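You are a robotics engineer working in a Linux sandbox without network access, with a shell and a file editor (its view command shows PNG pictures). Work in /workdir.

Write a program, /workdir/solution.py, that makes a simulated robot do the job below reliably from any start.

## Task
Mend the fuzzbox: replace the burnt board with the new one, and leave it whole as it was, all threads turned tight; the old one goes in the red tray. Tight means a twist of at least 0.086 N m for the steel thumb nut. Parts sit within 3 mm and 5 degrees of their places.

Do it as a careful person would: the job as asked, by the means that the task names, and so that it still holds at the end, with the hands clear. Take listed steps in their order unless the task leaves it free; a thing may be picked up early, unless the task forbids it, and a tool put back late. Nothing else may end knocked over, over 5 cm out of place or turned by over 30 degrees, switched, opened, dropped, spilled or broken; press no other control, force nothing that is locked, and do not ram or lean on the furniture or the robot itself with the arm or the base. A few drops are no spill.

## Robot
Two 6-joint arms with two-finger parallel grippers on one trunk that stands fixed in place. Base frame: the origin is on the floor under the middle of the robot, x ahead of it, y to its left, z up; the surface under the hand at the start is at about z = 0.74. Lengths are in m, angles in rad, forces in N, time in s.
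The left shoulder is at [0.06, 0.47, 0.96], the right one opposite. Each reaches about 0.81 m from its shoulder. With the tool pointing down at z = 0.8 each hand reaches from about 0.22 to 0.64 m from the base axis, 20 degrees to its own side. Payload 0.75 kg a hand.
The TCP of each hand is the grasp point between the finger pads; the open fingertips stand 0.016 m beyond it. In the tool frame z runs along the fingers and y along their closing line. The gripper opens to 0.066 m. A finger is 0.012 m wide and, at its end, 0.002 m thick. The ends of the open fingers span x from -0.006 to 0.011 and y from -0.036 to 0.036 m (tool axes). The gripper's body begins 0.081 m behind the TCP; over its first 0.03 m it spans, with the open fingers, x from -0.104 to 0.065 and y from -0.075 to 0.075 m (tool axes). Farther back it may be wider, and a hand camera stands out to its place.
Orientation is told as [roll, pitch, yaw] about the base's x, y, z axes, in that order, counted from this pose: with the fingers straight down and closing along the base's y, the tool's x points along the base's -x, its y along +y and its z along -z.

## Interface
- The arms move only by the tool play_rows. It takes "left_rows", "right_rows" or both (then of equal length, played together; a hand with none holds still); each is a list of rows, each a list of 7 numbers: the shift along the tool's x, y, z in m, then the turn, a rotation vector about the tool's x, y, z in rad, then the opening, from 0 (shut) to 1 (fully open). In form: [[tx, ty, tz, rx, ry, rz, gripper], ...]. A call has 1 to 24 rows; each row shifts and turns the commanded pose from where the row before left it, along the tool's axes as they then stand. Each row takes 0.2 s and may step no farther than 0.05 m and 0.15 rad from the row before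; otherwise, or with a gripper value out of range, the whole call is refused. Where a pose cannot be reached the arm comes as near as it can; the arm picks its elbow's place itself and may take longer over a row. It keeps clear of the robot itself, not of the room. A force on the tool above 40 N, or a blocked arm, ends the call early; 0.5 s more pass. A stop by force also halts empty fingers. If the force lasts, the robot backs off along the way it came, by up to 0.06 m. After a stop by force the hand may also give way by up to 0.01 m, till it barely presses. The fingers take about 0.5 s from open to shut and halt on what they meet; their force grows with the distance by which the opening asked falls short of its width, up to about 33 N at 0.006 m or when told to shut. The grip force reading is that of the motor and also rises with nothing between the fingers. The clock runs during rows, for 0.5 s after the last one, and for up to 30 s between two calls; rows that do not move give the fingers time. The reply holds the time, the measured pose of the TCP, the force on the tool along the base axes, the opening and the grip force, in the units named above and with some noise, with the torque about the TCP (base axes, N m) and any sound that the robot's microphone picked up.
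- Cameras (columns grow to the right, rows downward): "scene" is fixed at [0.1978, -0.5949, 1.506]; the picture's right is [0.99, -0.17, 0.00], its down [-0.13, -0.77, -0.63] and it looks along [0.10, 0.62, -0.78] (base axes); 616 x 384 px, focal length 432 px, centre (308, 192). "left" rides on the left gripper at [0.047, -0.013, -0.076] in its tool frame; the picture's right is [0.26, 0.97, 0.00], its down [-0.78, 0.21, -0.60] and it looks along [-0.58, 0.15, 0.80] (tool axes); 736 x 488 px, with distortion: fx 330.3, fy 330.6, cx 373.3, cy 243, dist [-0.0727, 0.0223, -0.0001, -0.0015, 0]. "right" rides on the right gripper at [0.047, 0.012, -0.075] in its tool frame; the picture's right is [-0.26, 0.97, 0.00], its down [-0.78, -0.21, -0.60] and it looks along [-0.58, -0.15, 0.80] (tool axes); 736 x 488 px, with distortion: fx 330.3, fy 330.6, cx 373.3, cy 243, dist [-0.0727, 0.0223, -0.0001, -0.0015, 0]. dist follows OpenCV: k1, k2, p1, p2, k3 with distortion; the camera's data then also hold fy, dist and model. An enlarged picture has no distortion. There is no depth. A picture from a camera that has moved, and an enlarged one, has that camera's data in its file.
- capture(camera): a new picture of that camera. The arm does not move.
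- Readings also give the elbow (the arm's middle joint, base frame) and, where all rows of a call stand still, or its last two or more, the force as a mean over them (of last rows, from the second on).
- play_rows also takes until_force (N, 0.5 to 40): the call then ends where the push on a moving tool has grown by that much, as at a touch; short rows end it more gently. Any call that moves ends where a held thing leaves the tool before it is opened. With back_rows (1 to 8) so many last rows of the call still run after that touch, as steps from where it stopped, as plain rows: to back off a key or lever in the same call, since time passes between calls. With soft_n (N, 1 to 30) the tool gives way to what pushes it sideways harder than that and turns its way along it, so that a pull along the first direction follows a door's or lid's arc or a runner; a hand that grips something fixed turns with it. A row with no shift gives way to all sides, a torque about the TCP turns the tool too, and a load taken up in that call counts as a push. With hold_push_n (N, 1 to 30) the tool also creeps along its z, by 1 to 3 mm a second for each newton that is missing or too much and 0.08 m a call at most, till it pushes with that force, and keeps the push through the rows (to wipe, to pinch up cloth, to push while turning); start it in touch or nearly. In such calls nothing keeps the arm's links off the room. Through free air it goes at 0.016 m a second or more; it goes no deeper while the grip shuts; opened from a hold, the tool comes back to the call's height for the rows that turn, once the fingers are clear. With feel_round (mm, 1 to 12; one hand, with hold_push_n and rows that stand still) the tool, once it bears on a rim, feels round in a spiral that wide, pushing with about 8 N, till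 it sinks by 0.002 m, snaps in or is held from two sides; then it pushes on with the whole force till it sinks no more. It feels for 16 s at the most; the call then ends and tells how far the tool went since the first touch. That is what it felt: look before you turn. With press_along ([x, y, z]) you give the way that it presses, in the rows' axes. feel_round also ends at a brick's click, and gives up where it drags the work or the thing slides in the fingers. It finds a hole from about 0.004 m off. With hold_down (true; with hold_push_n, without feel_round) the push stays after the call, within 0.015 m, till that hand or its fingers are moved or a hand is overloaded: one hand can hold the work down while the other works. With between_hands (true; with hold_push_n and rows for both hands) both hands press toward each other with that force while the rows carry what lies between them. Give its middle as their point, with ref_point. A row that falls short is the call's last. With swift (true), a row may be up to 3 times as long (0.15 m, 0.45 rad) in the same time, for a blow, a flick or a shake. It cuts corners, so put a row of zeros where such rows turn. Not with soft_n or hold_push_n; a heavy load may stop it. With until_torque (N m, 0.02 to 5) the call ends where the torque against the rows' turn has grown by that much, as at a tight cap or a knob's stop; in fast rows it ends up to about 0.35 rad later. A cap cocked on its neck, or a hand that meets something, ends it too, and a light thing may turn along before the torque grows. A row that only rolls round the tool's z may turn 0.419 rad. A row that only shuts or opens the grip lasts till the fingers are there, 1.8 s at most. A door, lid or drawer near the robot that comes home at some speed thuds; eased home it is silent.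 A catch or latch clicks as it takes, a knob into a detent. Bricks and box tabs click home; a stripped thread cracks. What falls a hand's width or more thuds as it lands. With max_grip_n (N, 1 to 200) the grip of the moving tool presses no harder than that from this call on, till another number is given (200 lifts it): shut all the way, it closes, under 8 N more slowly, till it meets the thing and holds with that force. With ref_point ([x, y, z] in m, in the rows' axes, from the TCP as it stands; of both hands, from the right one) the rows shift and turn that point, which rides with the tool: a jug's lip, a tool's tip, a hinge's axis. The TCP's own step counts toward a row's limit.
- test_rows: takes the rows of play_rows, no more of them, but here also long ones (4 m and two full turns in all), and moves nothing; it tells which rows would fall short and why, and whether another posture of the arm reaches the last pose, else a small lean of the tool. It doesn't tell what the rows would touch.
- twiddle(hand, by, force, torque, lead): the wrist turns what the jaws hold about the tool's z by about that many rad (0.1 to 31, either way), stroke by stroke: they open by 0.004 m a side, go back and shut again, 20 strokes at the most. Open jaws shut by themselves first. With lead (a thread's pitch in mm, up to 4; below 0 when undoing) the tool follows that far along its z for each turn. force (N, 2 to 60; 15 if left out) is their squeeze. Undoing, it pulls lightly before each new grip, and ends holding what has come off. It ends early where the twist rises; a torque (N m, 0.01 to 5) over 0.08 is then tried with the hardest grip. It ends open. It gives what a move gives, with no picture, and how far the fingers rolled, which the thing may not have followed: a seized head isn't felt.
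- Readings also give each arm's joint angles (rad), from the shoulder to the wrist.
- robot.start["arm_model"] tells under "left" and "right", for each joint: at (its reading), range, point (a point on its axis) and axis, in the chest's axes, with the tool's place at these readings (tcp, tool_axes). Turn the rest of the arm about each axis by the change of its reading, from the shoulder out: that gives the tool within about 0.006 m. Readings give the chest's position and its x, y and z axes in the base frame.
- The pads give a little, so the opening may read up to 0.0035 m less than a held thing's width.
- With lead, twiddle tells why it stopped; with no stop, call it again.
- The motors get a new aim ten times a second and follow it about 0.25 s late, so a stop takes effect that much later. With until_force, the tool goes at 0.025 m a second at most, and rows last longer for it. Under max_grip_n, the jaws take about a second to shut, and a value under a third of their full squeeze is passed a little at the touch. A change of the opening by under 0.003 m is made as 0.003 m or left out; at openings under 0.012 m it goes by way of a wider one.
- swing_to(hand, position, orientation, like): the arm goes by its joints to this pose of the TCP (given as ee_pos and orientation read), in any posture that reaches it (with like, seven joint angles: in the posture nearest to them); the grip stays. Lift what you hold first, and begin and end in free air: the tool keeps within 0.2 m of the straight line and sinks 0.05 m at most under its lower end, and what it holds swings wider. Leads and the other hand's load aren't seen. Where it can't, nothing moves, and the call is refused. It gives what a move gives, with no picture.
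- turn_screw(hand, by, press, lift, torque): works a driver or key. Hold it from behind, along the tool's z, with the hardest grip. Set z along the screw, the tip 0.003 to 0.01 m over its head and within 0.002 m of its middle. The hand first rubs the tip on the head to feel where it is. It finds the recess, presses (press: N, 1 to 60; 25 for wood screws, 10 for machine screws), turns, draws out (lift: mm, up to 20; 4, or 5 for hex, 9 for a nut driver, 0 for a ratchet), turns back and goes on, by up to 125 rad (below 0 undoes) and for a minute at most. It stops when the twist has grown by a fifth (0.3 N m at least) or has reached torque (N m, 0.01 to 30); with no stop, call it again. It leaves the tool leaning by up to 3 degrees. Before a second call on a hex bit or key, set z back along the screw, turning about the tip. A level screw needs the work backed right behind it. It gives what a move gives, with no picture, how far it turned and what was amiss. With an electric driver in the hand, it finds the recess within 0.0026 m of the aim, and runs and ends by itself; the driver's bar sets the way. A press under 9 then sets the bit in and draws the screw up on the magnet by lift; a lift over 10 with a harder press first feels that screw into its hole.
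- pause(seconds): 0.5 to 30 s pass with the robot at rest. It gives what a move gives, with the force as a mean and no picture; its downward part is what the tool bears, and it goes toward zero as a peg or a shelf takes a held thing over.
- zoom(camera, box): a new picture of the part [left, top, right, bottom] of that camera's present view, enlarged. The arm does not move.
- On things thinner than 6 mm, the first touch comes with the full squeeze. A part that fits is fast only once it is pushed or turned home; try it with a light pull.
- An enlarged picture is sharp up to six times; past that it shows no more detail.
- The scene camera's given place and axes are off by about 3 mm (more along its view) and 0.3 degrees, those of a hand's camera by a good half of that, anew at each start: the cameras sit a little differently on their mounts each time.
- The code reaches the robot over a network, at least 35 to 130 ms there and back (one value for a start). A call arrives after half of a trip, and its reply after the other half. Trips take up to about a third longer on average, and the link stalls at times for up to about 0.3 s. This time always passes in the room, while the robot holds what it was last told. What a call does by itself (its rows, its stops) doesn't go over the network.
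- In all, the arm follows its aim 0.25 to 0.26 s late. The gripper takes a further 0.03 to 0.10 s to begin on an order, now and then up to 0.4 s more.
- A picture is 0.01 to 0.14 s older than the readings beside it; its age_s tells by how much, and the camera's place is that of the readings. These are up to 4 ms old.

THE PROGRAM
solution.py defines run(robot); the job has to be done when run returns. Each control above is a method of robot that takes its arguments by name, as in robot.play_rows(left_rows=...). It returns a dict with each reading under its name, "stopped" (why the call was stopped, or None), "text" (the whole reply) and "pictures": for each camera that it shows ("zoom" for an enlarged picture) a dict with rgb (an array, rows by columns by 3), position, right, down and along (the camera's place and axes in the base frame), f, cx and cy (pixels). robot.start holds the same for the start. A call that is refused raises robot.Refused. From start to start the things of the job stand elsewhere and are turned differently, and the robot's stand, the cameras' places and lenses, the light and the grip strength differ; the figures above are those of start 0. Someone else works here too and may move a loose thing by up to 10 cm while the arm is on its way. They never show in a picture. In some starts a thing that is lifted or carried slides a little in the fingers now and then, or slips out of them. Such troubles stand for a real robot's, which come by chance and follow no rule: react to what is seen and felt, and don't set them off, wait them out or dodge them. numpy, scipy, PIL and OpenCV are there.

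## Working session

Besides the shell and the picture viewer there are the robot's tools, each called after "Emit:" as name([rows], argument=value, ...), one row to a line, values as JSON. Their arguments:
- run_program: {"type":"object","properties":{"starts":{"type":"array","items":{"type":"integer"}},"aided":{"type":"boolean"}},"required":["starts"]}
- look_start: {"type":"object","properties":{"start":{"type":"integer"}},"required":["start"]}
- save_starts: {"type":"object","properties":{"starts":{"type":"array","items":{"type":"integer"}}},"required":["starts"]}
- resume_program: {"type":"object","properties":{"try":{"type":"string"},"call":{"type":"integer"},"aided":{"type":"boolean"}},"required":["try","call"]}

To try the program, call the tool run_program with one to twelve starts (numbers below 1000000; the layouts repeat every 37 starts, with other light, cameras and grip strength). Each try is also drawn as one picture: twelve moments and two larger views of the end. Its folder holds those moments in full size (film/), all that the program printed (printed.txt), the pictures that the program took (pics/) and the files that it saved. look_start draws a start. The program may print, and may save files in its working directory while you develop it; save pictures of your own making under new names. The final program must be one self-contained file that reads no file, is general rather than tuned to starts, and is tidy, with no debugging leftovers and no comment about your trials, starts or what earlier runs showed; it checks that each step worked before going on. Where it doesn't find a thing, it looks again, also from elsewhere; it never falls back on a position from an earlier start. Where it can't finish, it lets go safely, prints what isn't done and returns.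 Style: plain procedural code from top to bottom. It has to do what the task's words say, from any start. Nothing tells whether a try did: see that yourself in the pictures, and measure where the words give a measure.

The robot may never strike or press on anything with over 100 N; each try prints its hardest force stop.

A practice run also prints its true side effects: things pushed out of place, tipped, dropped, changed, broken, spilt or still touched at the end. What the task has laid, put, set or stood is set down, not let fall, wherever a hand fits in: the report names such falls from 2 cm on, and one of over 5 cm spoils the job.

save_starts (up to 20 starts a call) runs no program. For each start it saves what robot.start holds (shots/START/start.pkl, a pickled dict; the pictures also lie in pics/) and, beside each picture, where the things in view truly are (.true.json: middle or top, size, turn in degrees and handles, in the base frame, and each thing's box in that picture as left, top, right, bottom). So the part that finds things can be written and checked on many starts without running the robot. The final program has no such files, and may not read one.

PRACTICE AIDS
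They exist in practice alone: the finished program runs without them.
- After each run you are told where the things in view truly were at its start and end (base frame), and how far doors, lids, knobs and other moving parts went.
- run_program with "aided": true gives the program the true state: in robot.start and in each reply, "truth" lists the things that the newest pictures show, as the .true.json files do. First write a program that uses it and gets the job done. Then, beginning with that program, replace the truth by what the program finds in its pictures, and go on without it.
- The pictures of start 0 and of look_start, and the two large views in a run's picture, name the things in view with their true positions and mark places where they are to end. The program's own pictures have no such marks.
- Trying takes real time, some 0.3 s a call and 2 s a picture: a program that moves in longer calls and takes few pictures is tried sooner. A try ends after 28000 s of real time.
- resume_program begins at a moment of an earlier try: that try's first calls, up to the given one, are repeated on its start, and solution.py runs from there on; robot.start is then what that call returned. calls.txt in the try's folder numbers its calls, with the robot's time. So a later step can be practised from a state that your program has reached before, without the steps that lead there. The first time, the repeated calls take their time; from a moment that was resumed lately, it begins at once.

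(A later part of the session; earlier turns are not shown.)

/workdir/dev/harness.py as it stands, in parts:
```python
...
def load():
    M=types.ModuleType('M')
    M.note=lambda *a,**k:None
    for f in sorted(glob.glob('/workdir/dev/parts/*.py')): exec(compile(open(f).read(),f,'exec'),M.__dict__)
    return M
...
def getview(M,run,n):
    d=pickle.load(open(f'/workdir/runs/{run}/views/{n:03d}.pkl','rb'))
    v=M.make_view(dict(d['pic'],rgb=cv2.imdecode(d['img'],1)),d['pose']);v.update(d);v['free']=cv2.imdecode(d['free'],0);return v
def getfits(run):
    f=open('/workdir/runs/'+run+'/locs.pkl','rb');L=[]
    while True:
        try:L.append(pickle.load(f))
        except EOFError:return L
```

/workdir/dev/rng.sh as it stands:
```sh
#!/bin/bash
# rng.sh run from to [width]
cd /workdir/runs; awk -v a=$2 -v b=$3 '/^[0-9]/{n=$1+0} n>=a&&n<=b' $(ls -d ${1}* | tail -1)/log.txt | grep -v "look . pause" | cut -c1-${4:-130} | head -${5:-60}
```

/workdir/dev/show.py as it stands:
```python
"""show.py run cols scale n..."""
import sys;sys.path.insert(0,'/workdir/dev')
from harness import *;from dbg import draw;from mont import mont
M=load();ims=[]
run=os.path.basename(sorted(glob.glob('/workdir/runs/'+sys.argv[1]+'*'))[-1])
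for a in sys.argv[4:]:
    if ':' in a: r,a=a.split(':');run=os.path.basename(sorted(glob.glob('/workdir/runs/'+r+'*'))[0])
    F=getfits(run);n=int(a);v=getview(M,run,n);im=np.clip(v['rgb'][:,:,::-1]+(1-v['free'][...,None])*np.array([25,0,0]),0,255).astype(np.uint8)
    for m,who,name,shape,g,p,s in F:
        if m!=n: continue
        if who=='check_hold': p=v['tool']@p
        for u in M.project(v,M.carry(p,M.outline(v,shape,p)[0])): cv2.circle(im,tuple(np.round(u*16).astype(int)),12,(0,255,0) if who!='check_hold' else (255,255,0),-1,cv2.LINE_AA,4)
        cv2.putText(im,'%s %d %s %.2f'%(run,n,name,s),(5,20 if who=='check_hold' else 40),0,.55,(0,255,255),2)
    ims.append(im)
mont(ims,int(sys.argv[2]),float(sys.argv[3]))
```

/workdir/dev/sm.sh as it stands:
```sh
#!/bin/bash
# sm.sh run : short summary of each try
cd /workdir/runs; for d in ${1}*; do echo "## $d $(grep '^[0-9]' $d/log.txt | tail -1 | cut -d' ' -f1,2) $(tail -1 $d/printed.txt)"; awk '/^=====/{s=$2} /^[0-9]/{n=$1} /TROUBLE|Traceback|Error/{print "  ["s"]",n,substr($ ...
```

View /tmp/a.png

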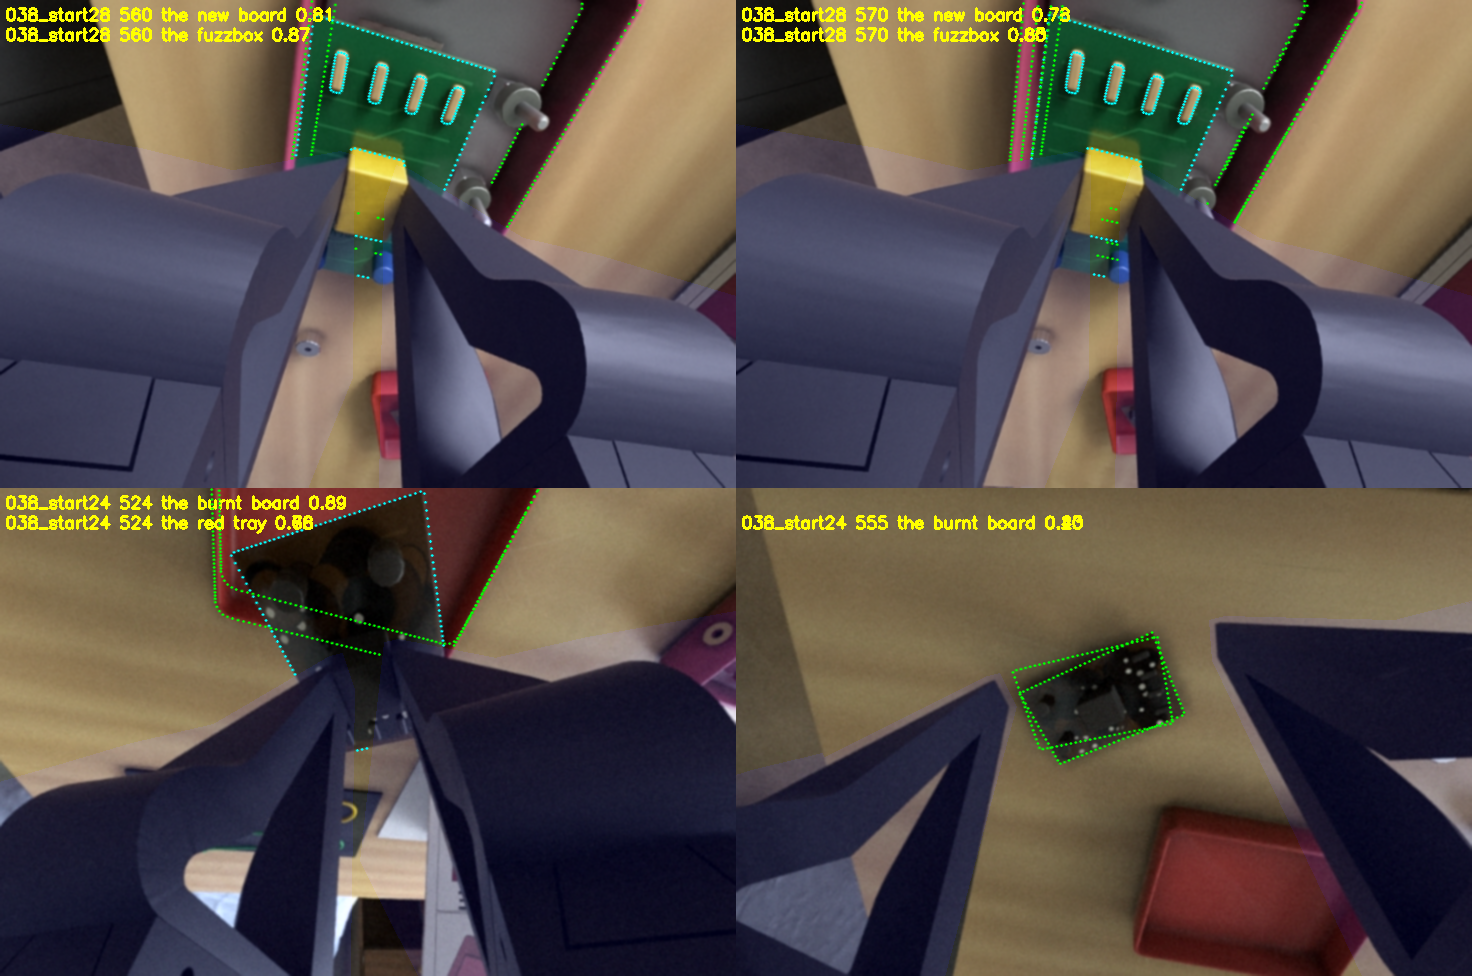

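```bash
cd /workdir/runs; grep -l "left the tool" 0*/log.txt; python3 - <<'E'
import glob,re,numpy as np
for f in sorted(glob.glob('03[678]*/log.txt')):
    st=0;zs=[];out=[]
    for l in open(f):
        if l.startswith('====='): st=int(l.split()[1])
        m=re.match(r'  see (\d+) glimpse fuzzbox sup (\S+) at \[(.*?)\] d \[(.*?)\]',l)
        if m: zs.append((float(m[3].split()[2])-783,st,float(m[2])))
        m=re.match(r'  fit (\d+) check_hold sup (\S+) d \[(.*?)\]',l)
        if m:
            d=np.array(m[3].split(),float)
            if abs(d[:3]).max()>2.2 or abs(d[3:]).max()>2.5 or float(m[2])<0.45: out.append('%d:%s %s %s'%(st,m[1],m[2],d[[0,2,4]]))
    print(f[:11],'z',('%.1f@%d '%min(zs)[:2]),('%.1f@%d'%max(zs)[:2]),'minsup %.2f@%d'%min((s,t) for _,t,s in zs),'|',*out[:4])
E
cd ../dev; n=$(awk '/^[0-9]/{n=$1} /TROUBLE/{print n; exit}' ../runs/038_start14/log.txt); ./sm.sh 038_start14; ./rng.sh 038_start14 $((n-6)) $((n+14)) 150 30
```

```text
036_start42/log.txt
038_start27/log.txt
036_start37 z -0.9@2  2.2@10 minsup 0.53@10 | 2:177 0.37 [-0.2  0.  -0.1] 10:704 0.87 [1.9 0.  1. ]
036_start39 z -0.4@4  1.2@10 minsup 0.55@10 | 10:708 0.87 [ 0.2 -0.3  0.9] 10:747 0.86 [-0.4 -0.  -3.1]
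036_start40 z -0.3@13  1.0@14 minsup 0.59@10 | 2:177 0.30 [-0.1  0.1 -0. ] 3:223 0.37 [-0.1  0.2 -0.1] 15:938 0.36 [-0.5  0.2 -0. ] 15:948 0.39 [-0.   0.2 -0. ]
036_start41 z -1.1@2  3.1@10 minsup 0.61@10 | 2:179 0.34 [ 0.6 -0.1  0.1] 3:225 0.35 [ 0.2  0.1 -0. ]
036_start42 z -2.5@9  0.8@15 minsup 0.19@12 | 2:195 0.32 [ 1.  -0.1 -0. ] 3:246 0.37 [ 1.9  0.1 -0.1]
036_start43 z -1.4@10  0.3@7 minsup 0.44@10 | 10:705 0.89 [ 2.3 -1.1  1.3]
036_start44 z -1.3@2  1.2@7 minsup 0.60@14 | 2:182 0.35 [-0.2 -0.3  0. ] 13:898 0.28 [-0.3 -0.   0. ] 15:1049 0.38 [-0.   0.2 -0. ]
036_start45 z -1.7@9  0.7@16 minsup 0.54@14 | 3:161 0.39 [-0.4 -0.1  0.1] 6:493 0.89 [-0.5  4.7  0.5] 15:1051 0.32 [ 0.1 -0.1  0. ] 16:1075 0.39 [ 0.  -0.3  0.4]
036_start46 z -0.5@7  1.8@10 minsup 0.56@10 | 3:228 0.42 [0.9 0.4 0.1] 10:689 0.03 [-0.  -0.1  0.1] 10:702 0.03 [ 0. -0.  0.] 10:715 0.04 [ 0.  -0.7 -0.1]
036_start48 z -0.4@12  1.5@9 minsup 0.58@10 | 2:175 0.33 [-0.2  0.1  0. ]
036_start49 z -0.7@2  1.3@10 minsup 0.65@10 | 2:180 0.30 [ 0.1  0.  -0. ] 15:974 0.41 [-0.1 -0.   0. ] 16:1000 0.34 [0.5 0.  0. ]
036_start59 z -0.9@2  1.9@7 minsup 0.61@7 | 2:178 0.32 [ 0.3 -0.2  0.4] 3:221 0.27 [-0.  -0.1  0.1] 4:325 0.30 [-0.1  0.1  0.2] 5:429 0.38 [ 0.2 -0.3 -0.3]
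037_start39 z -0.4@3  0.2@3 minsup 0.84@1 |
037_start42 z -0.4@3  0.3@1 minsup 0.25@3 | 2:176 0.38 [1.3 0.1 0.1]
037_start45 z -0.2@2  0.0@2 minsup 0.81@2 |
037_start46 z -0.1@1  2.7@10 minsup 0.56@10 | 3:255 0.43 [0.8 0.1 0. ] 15:917 0.39 [-0.5 -0.  -0. ] 16:948 0.42 [ 0.7 -0.4  0.5]
037_start50 z -0.1@1  0.8@7 minsup 0.60@10 | 2:174 0.42 [-0.1 -0.  -0. ] 16:950 0.40 [-0.2  0.3 -0. ] 16:960 0.29 [ 0.1 -0.1  0. ]
037_start59 z -1.7@5  1.7@7 minsup 0.50@10 | 2:204 0.28 [-0.1 -0.2  0.1] 3:250 0.33 [-0.  -0.2  0.3] 4:362 0.30 [ 0.4 -0.5 -0.6]
038_start14 z -0.3@4  1.5@4 minsup 0.00@4 | 3:222 0.37 [ 0.   0.4 -0.1]
038_start15 z -0.6@2  1.2@16 minsup 0.63@10 | 3:225 0.38 [-0.2 -0.   0.1] 15:938 0.38 [-0.4 -0.2  0. ] 16:966 0.37 [-0.6 -0.3  0. ]
038_start16 z -0.8@2  1.8@10 minsup 0.50@10 | 2:119 0.43 [-0.1 -0.1 -0. ]
038_start17 z -0.9@7  1.3@10 minsup 0.64@10 | 6:478 0.87 [ 0.8  2.9 -0.2] 10:588 0.38 [0.3 0.4 0. ]
038_start20 z -0.6@10  1.4@9 minsup 0.65@10 | 2:178 0.41 [-0.1 -0.1  0. ] 9:559 0.84 [-1.1  2.4 -0.1]
038_start21 z -0.7@2  1.2@10 minsup 0.49@10 | 2:116 0.41 [-0.2 -0.1  0. ]
038_start23 z -0.5@3  0.7@10 minsup 0.54@10 | 15:910 0.35 [ 0.  -0.1  0. ]
038_start24 z -0.3@7  1.3@10 minsup 0.63@10 | 2:178 0.34 [-0.4  0.  -0. ] 10:681 0.90 [-0.   3.7 -0. ]
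038_start25 z -0.5@7  2.8@9 minsup 0.63@10 | 2:179 0.44 [-0.3  0.4 -0.2]
038_start27 z -0.5@2  4.3@7 minsup 0.42@7 | 3:166 0.43 [ 0.3  0.8 -0.3]
038_start28 z -10.0@9  0.6@4 minsup 0.55@9 | 4:340 0.30 [0.6 0.9 0.6] 9:730 0.73 [-1.1  4.1 -1.9] 9:792 0.69 [ 1.   3.5 -1.6]
038_start29 z -0.7@2  0.7@10 minsup 0.62@10 | 2:179 0.41 [-0.   0.1 -0.1]
## 038_start14 988 1518s The fuzzbox is mended.
  [4] 250 TROUBLE take_off_nut the fuzzbox is no longer where it was
244 370s reach_for l [366.2 110.4 830.4] F [ 1 -1  2] Tz 0.08 w 35.0/0
245 371s reach_for l [364.7 109.8 817.9] F [ 2 -1  3] Tz -0.1 w 35.0/0
246 372s reach_for l [364.7 109.4 806.3] F [ 2 -2  3] Tz -0.12 w 35.0/0
247 373s reach_for l [365.7 110.9 800.8] F [ 2 -2  2] Tz -0.12 w 35.0/0
248 374s wind_back l [363.9 113.2 798.5] F [-7  6  3] Tz -0.06 w 42.0/0
   truth fuzzbox case [0.348, 0.016, 0.769] -107.0 0
249 376s wind_back l [372.5 121.  798.4] F [0 4 2] Tz 0.12 w 41.3/0
  see 251 glimpse fuzzbox sup 0.03 at [373.6  47.3 784.5] d [-1.2  0.3  0.6  0.   0.   0.8]
  see 251 glimpse fuzzbox sup 0.00 at [362.8  29.  783.9] d [-12. -18.   0.   0.   0.  -4.]
TROUBLE take_off_nut the fuzzbox is no longer where it was
252 379s rest l [371.5 119.6 883.2] F [-1  0 -5] Tz -0.05 w 42.0/0
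253 382s swing l swing_to [289.9 376.4 972.1] F [ 6 -2  1] Tz -0.11 w 42.0/0
254 384s look_from l [ 328.7  436.2 1003.3] F [-6  0 -3] Tz -0.11 w 66.1/0
257 389s look_from l [286.7 123.  999.9] F [-7  9 -3] Tz -0.05 w 66.1/0
260 393s look_from l [ 388.8  301.8 1001.6] F [ 9 -6  1] Tz 0.11 w 66.1/0
spot the left nut 0.025291020092488622 [0.28 0.16 0.74]
263 398s look_from l [339.3  62.2 850. ] F [-8 12  0] Tz -0.09 w 66.1/0
  see 265 glimpse fuzzbox sup 0.33 at [371.1  48.1 783.9] d [-3.7  1.1  0.  -0.   0.  -1. ]
  see 265 glimpse fuzzbox sup 0.43 at [364.7  27.  783.9] d [-10.1 -20.    0.   -0.1  -0.   -1. ]
```

```bash
cd /workdir/dev; n=$(grep -m1 "left the tool" ../runs/036_start42/log.txt | cut -d' ' -f1); ./sm.sh 036_start42 6; ./rng.sh 036_start42 $((n-8)) $((n+3)) 190 24; cd ../runs; grep -h "^down" 03[678]*/log.txt | awk '{n=$3; if($4!~/^\[/) n=$4; sub(/.*\[/,""); z[n]=z[n]" "$3} END{for(k in z) print k, z[k]}' | python3 -c "
import sys,numpy as np
for l in sys.stdin:
    k,*v=l.split();v=np.sort(np.array(v,float));print(k,len(v),v[:3],np.median(v),v[-6:])"
```

```text
## 036_start42 1153 1715s Not done: put the burnt board in the red tray
  [2] 150 TROUBLE take_off_knob it found no way there; nothing moved
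  [8] 574 TROUBLE put_in_tray the burnt board was not found
  [8] 599 TROUBLE put_in_tray the burnt board was not found
  [8] 624 TROUBLE put_in_tray the burnt board was not found
  [8] 649 TROUBLE put_in_tray the burnt board was not found
  [12] 777 TROUBLE tighten the fingers missed the left nut
  see 926 glimpse fuzzbox sup 0.77 at [398.6 -18.2 783.1] d [-0.1  0.6  0.2 -0.1 -0.2 -0.1]
  see 926 glimpse fuzzbox sup 0.78 at [398.5 -18.2 783.1] d [-0.2  0.6  0.2 -0.1 -0.2 -0.1]
927 1365s wind_back r [383.8 -88.8 801.3] F [ 2  1 -1] Tz 0.06 w 41.5/0
928 1366s wind_back r [382.8 -88.2 801.8] F [-1  0 -4] Tz 0.05 w 41.5/0
929 1367s wind_back r [384.3 -86.2 808.3] F [-1  0 -4] Tz -0.07 w 41.5/0
930 1368s wind_back r [387.3 -86.3 807.8] F [4 6 0] Tz 0.05 w 41.5/0
   wind [ 2.6  1.2  3.1  8.5 -9.7 -0.2] 4.6
931 1369s wind_back r [387.5 -85.9 807.7] F [1 2 0] Tz -0.02 w 19.6/32
932 1370s wind_back r [387.9 -85.6 807.5] F [5 6 6] Tz -0.04 w 19.4/31
   truth fuzzbox case [0.4, -0.028, 0.769] -99.0 0
   truth new board [0.381, -0.024, 0.759] -99.0 0
933 1372s screw r until_torque=0.08 [394.  -93.8 806.7] F [1 1 0] Tz 0.04 w 0.0/25 stopped in row 5 (right hand): the held thing left the tool; the commanded pose is now the measured one STO
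TROUBLE tighten the right hand was stopped: stopped in row 5 (right hand): the held thing left the tool; the commanded pose is now the measured one
934 1373s let_go r [394.  -93.9 806.7] F [2 2 0] Tz 0.01 w 0.0/25
935 1374s let_go r [395.3 -94.8 807.2] F [-2 -3  0] Tz -0.01 w 13.9/0
936 1375s withdraw r [394.3 -94.9 839.6] F [-1  0 -4] Tz -0.04 w 14.0/0
board 31 [-1.8 -1.5 -1.3] -0.1 [2.8 3.6 3.9 4.1 4.5 9.2]
nut 54 [-1.4 -0.8 -0.7] 0.2 [1.  1.2 1.2 1.3 1.6 1.9]
knob 56 [-1.  -0.8 -0.6] 0.2 [1.3 1.3 1.5 1.7 2.1 2.5]
cover 26 [-1.6 -1.  -0.8] 0.2 [0.5 0.8 0.8 0.9 1.2 1.7]
```

```bash
cd /workdir/dev; cat > /tmp/t.py <<'E'
import sys;sys.path.insert(0,'/workdir/dev')
from harness import *
M=load()
cues=[(-2.5,2,0),(-2.5,1.7,0),(-2.5,1.4,0),(-2.5,1,0),(-2,0.5,0.7),(-0.4,-0.4,-0.4)]
for r in sorted(glob.glob('/workdir/runs/03[678]*')):
    run=os.path.basename(r);seen=set()
    F=[f for f in getfits(run) if f[2]=='the burnt board' and f[1]=='glimpse']
    for n in sorted({f[0] for f in F})[:3]:
        f=max((f for f in F if f[0]==n),key=lambda f:f[6]);v=getview(M,run,n);o=[]
        for c in cues:
            M.CUES['sooty']=c
            p,s=M.fit(v,M.BURNT_BOARD,f[5],[0.003,0.003,0.002,0.004,0.004,0.05]);o.append('%.2f/%.1f'%(s,np.linalg.norm((p-f[5])[:3,3])*1e3))
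        print(run,n,*o)
E
python3 /tmp/t.py
```

```text
036_start37 527 0.87/3.4 0.85/3.4 0.52/1.1 0.50/1.3 0.41/0.5 0.39/1.6
036_start37 530 0.86/3.1 0.80/3.1 0.65/3.2 0.47/1.3 0.65/3.2 0.35/3.1
036_start37 552 0.89/3.3 0.87/3.3 0.61/0.8 0.56/0.9 0.53/0.5 0.41/0.7
036_start39 522 0.87/3.4 0.84/3.4 0.81/3.1 0.60/2.7 0.63/3.2 0.47/2.5
036_start39 525 0.53/3.1 0.55/2.8 0.60/3.3 0.43/2.1 0.56/3.0 0.35/1.2
036_start39 547 0.85/3.8 0.50/3.7 0.44/3.1 0.49/1.2 0.36/2.4 0.27/1.1
036_start40 517 0.88/3.1 0.86/3.1 0.61/1.5 0.66/1.0 0.55/1.4 0.37/2.2
036_start40 520 0.92/4.1 0.88/4.0 0.39/2.4 0.56/0.5 0.75/4.0 0.42/1.5
036_start40 542 0.84/3.1 0.83/3.2 0.60/0.9 0.59/0.6 0.62/2.3 0.37/1.6
036_start41 528 0.92/4.0 0.92/4.0 0.44/0.9 0.44/0.9 0.41/1.1 0.36/0.4
036_start41 531 0.91/2.5 0.81/2.5 0.70/2.5 0.39/1.0 0.71/2.5 0.36/2.9
036_start41 553 0.91/2.8 0.90/2.8 0.62/2.4 0.49/1.1 0.70/2.8 0.36/1.1
036_start42 554 0.83/2.9 0.78/2.8 0.49/0.2 0.49/0.3 0.58/1.4 0.41/2.7
036_start42 557 0.92/4.9 0.35/2.3 0.40/0.1 0.43/1.3 0.33/0.5 0.35/0.8
036_start42 579 0.86/3.8 0.40/2.0 0.45/1.5 0.43/1.0 0.44/1.5 0.31/0.3
036_start43 525 0.55/5.0 0.45/3.0 0.51/2.0 0.52/0.0 0.43/2.3 0.35/1.2
036_start43 528 0.90/5.3 0.82/5.4 0.67/5.2 0.54/2.5 0.69/5.5 0.42/5.1
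036_start43 550 0.94/4.9 0.40/1.1 0.56/0.2 0.54/0.3 0.53/0.3 0.36/0.3
036_start44 539 0.87/2.8 0.87/2.8 0.83/2.7 0.55/0.4 0.77/2.7 0.52/4.1
036_start44 542 0.92/2.2 0.91/2.2 0.68/0.5 0.53/0.4 0.80/2.2 0.37/3.3
036_start44 564 0.89/4.0 0.89/4.0 0.56/2.0 0.50/0.9 0.55/2.0 0.40/2.8
036_start45 544 0.88/2.5 0.86/2.5 0.62/2.0 0.54/0.3 0.62/1.7 0.39/1.0
036_start45 547 0.92/2.3 0.92/2.3 0.83/2.3 0.56/0.4 0.84/2.4 0.30/3.3
036_start45 569 0.87/3.6 0.84/3.6 0.47/2.4 0.44/0.8 0.41/2.5 0.29/0.5
036_start46 533 0.92/4.1 0.87/4.0 0.50/0.9 0.52/0.8 0.47/0.9 0.32/0.2
036_start46 536 0.87/5.1 0.74/5.0 0.37/0.5 0.42/0.4 0.32/0.1 0.38/1.8
036_start46 558 0.92/2.9 0.88/2.9 0.50/1.8 0.44/1.5 0.51/2.1 0.37/0.4
036_start48 525 0.86/2.8 0.84/2.8 0.80/2.8 0.51/0.4 0.65/2.8 0.35/1.0
036_start48 528 0.52/4.0 0.64/3.0 0.58/3.6 0.53/0.3 0.50/3.8 0.44/0.8
036_start48 550 0.89/2.9 0.88/2.9 0.78/2.9 0.49/0.1 0.64/2.9 0.32/1.5
036_start49 510 0.86/4.8 0.62/3.3 0.57/3.2 0.52/1.0 0.54/3.1 0.45/1.7
036_start49 513 0.92/3.7 0.88/3.7 0.54/2.5 0.39/1.0 0.53/2.7 0.38/2.9
036_start49 535 0.87/2.6 0.79/2.7 0.63/2.0 0.45/0.8 0.56/1.7 0.45/3.3
036_start59 510 0.82/4.0 0.81/4.0 0.70/2.4 0.59/0.6 0.67/2.4 0.34/0.3
036_start59 513 0.87/2.9 0.82/2.9 0.40/1.3 0.42/1.6 0.44/1.9 0.28/1.9
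036_start59 535 0.81/4.7 0.79/4.7 0.74/2.8 0.62/0.1 0.66/2.9 0.35/0.3
037_start46 562 0.90/0.1 0.88/0.1 0.74/0.0 0.40/2.2 0.64/0.3 0.46/4.8
037_start50 525 0.90/0.1 0.86/0.0 0.69/0.4 0.50/2.9 0.62/0.4 0.38/2.7
037_start59 550 0.81/0.3 0.82/0.3 0.71/0.2 0.63/3.4 0.66/0.3 0.39/3.2
038_start14 554 0.92/0.1 0.91/0.1 0.81/0.2 0.38/1.3 0.67/0.4 0.52/5.0
038_start15 546 0.78/0.0 0.76/0.0 0.76/0.0 0.68/2.1 0.68/0.2 0.46/2.7
038_start16 475 0.85/0.0 0.79/0.1 0.60/0.4 0.51/4.2 0.57/0.3 0.48/4.3
038_start17 526 0.89/0.0 0.86/0.1 0.79/0.4 0.51/2.7 0.76/0.5 0.47/4.3
038_start20 539 0.88/0.0 0.86/0.0 0.72/0.1 0.51/2.8 0.69/0.2 0.40/2.8
038_start21 472 0.91/0.0 0.85/0.0 0.62/0.8 0.60/4.6 0.54/0.7 0.43/2.6
038_start23 534 0.91/0.0 0.88/0.1 0.80/0.1 0.48/1.9 0.65/0.3 0.53/4.5
038_start24 555 0.40/0.3 0.62/0.1 0.70/0.1 0.72/0.1 0.67/0.1 0.63/0.0
038_start24 558 0.43/0.1 0.56/0.1 0.62/0.1 0.68/0.2 0.68/0.1 0.53/0.1
038_start24 573 0.29/0.6 0.47/0.5 0.58/0.5 0.58/0.5 0.50/0.5 0.51/1.1
038_start25 529 0.86/0.1 0.86/0.0 0.82/0.2 0.58/2.9 0.74/0.3 0.35/3.2
038_start28 540 0.85/0.5 0.78/0.6 0.60/0.9 0.48/3.2 0.59/0.9 0.43/4.3
038_start29 532 0.86/0.1 0.85/0.1 0.70/0.1 0.71/4.9 0.55/0.6 0.43/3.1
```

```bash
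cd /workdir/dev; python3 show.py 038_start28 2 1 501 512; python3 - <<'E'
import glob,re,numpy as np
for f in sorted(glob.glob('/workdir/runs/03[678]*/log.txt')):
    st=0;o=[];n=0
    for l in open(f):
        if l.startswith('====='): st=int(l.split()[1])
        m=re.match(r'  see (\d+) glimpse fuzzbox sup (\S+) at \[(.*?)\] d \[(.*?)\]',l)
        if m and st in(7,9,10) and m[1]!=n and len(o)<5: n=m[1];o.append('%d:%s(%s)'%(st,m[2],','.join(m[4].split()[:3])))
    print(f[14:25],*o)
E
```

```text
036_start37 7:0.72(-0.4,0.3,-0.5) 7:0.74(-0.1,-0.9,0.6) 9:0.93(0.5,0.8,0.9) 10:0.59(0.6,-4.8,-0.8) 10:0.53(0.,-0.1,0.7)
036_start39 7:0.89(-1.3,1.5,-0.1) 7:0.84(-0.,-0.7,0.6) 9:0.85(0.7,-0.1,0.6) 9:0.82(-0.1,0.2,-0.5) 9:0.87(0.2,-0.2,0.)
036_start40 7:0.85(-0.8,0.5,-0.4) 7:0.82(-0.2,-0.3,0.6) 9:0.83(0.2,0.6,-0.2) 10:0.59(-2.,-1.1,-0.7)
036_start41 7:0.87(-1.7,0.7,-0.7) 7:0.80(0.,-0.9,0.6) 9:0.92(0.5,0.7,0.1) 10:0.62(-1.4,-3.3,-0.5) 10:0.63(-0.1,0.,0.3)
036_start42 7:0.79(-1.7,1.,-0.4) 7:0.83(0.4,0.,0.4) 9:0.91(0.5,-0.1,-2.2) 9:0.92(-1.3,0.2,1.7) 10:0.60(-0.2,-1.4,0.7)
036_start43 7:0.83(0.6,0.4,0.) 7:0.78(-0.1,-1.3,0.3) 9:0.91(-0.5,1.4,-1.1) 10:0.44(-0.5,-1.3,-0.6) 10:0.57(1.2,-1.9,0.6)
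036_start44 7:0.78(-2.1,-0.4,0.7) 7:0.71(0.5,1.5,-0.5) 9:0.72(0.7,0.2,-0.5) 10:0.61(-2.5,0.4,-0.7)
036_start45 7:0.82(-0.8,0.1,-0.4) 7:0.64(0.2,-0.1,0.9) 9:0.78(0.5,1.8,-1.9) 9:0.72(0.1,-0.7,-0.4) 10:0.57(-0.9,-0.7,1.5)
036_start46 7:0.85(-1.1,0.6,-1.) 7:0.75(-0.,-0.6,1.3) 9:0.95(0.3,0.6,0.5) 10:0.58(-1.5,-0.5,-1.1) 10:0.56(-1.6,-1.9,-0.7)
036_start48 7:0.95(-0.6,0.9,-0.9) 7:0.81(0.1,0.,1.1) 9:0.79(0.5,-0.1,0.5) 9:0.87(-0.,-0.6,0.2) 10:0.62(-1.3,-0.9,-0.8)
036_start49 7:0.91(-0.8,0.8,-0.5) 7:0.71(0.7,-0.2,0.7) 9:0.80(0.,1.2,-0.2) 10:0.67(-2.1,-1.3,0.7)
036_start59 7:0.72(-1.6,-1.1,-0.5) 7:0.61(1.,-0.4,2.) 9:0.92(0.4,2.2,-1.2) 10:0.65(-4.2,-3.6,-0.5) 10:0.68(-0.6,-1.3,0.7)
037_start39
037_start42
037_start45
037_start46 7:0.81(-0.8,0.5,-0.6) 7:0.77(-0.2,-0.7,1.7) 9:0.93(0.1,0.7,-0.1) 10:0.85(-0.2,0.6,-1.1) 10:0.93(0.5,0.8,1.)
037_start50 7:0.91(-2.4,0.7,0.2) 7:0.84(0.,-0.5,0.3) 9:0.92(-0.4,1.3,-0.1) 10:0.82(0.1,-0.2,-0.4) 10:0.93(-0.1,0.5,0.4)
037_start59 7:0.71(-1.8,-2.,1.2) 7:0.63(1.5,-0.2,0.1) 9:0.94(0.2,2.9,-0.9) 10:0.78(-0.6,0.5,0.4) 10:0.85(0.4,1.4,0.3)
038_start14 7:0.90(-2.1,1.4,0.1) 7:0.81(-0.,-0.6,0.3) 9:0.89(0.4,0.9,0.5) 10:0.89(-0.1,-0.2,-0.3) 10:0.93(0.1,0.7,0.1)
038_start15 7:0.95(-1.3,0.3,-0.2) 7:0.76(0.4,-1.2,1.) 9:0.90(-0.2,1.4,-0.8) 10:0.89(-0.3,0.2,-0.3) 10:0.95(0.1,-0.3,0.4)
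038_start16 7:0.93(-0.8,0.5,-0.1) 7:0.76(-0.5,-1.1,0.6) 9:0.91(0.1,0.8,-0.2) 10:0.94(-0.9,1.2,-0.5) 10:0.96(0.2,-0.,0.7)
038_start17 7:0.80(-1.,0.4,-1.1) 7:0.78(-0.3,0.7,1.2) 9:0.93(0.5,-0.,-0.5) 9:0.90(0.3,-0.5,-0.4) 10:0.93(-0.4,0.4,-0.4)
038_start20 7:0.86(-0.8,0.6,-0.8) 7:0.72(-0.2,0.,0.9) 9:0.80(0.,0.2,0.9) 10:0.95(-0.6,0.9,-1.9) 10:0.84(0.1,-0.5,0.2)
038_start21 7:0.91(-0.5,-0.1,-0.2) 7:0.78(0.2,-0.2,0.7) 9:0.93(-0.2,0.5,-0.1) 10:0.93(-0.3,0.1,-0.9) 10:0.94(0.2,0.7,1.2)
038_start23 7:0.89(-1.3,0.1,-0.3) 7:0.80(0.2,-0.2,0.6) 9:0.90(0.2,0.3,-0.) 10:0.89(-0.1,0.4,-0.5) 10:0.93(0.2,0.2,0.2)
038_start24 7:0.75(-1.6,0.3,-0.7) 7:0.82(-0.2,-0.9,1.2) 9:0.83(0.9,1.3,-0.2) 10:0.92(-0.3,0.4,-1.) 10:0.91(0.1,0.3,1.1)
038_start25 7:0.87(-1.,1.3,-1.) 7:0.79(-0.,-0.9,1.2) 9:0.91(0.,0.4,2.1) 10:0.86(0.7,0.6,-2.3) 10:0.95(0.2,1.1,0.6)
038_start27 7:0.54(-0.7,1.3,4.) 7:0.43(0.2,0.3,0.2) 7:0.53(0.2,0.,0.3) 7:0.43(-0.1,0.2,-0.1) 7:0.52(-0.1,-0.1,-0.2)
038_start28 7:0.58(-2.8,-0.2,-0.5) 7:0.60(0.8,0.5,0.1) 9:0.87(2.4,1.7,-5.4) 9:0.65(-2.8,0.8,4.) 9:0.57(0.7,-0.1,-0.9)
038_start29 7:0.95(-0.9,0.4,-0.6) 7:0.81(-0.1,-0.3,1.2) 9:0.91(0.6,0.5,-0.2) 10:0.82(-0.5,0.7,-0.2) 10:0.95(0.5,-0.2,0.1)
```

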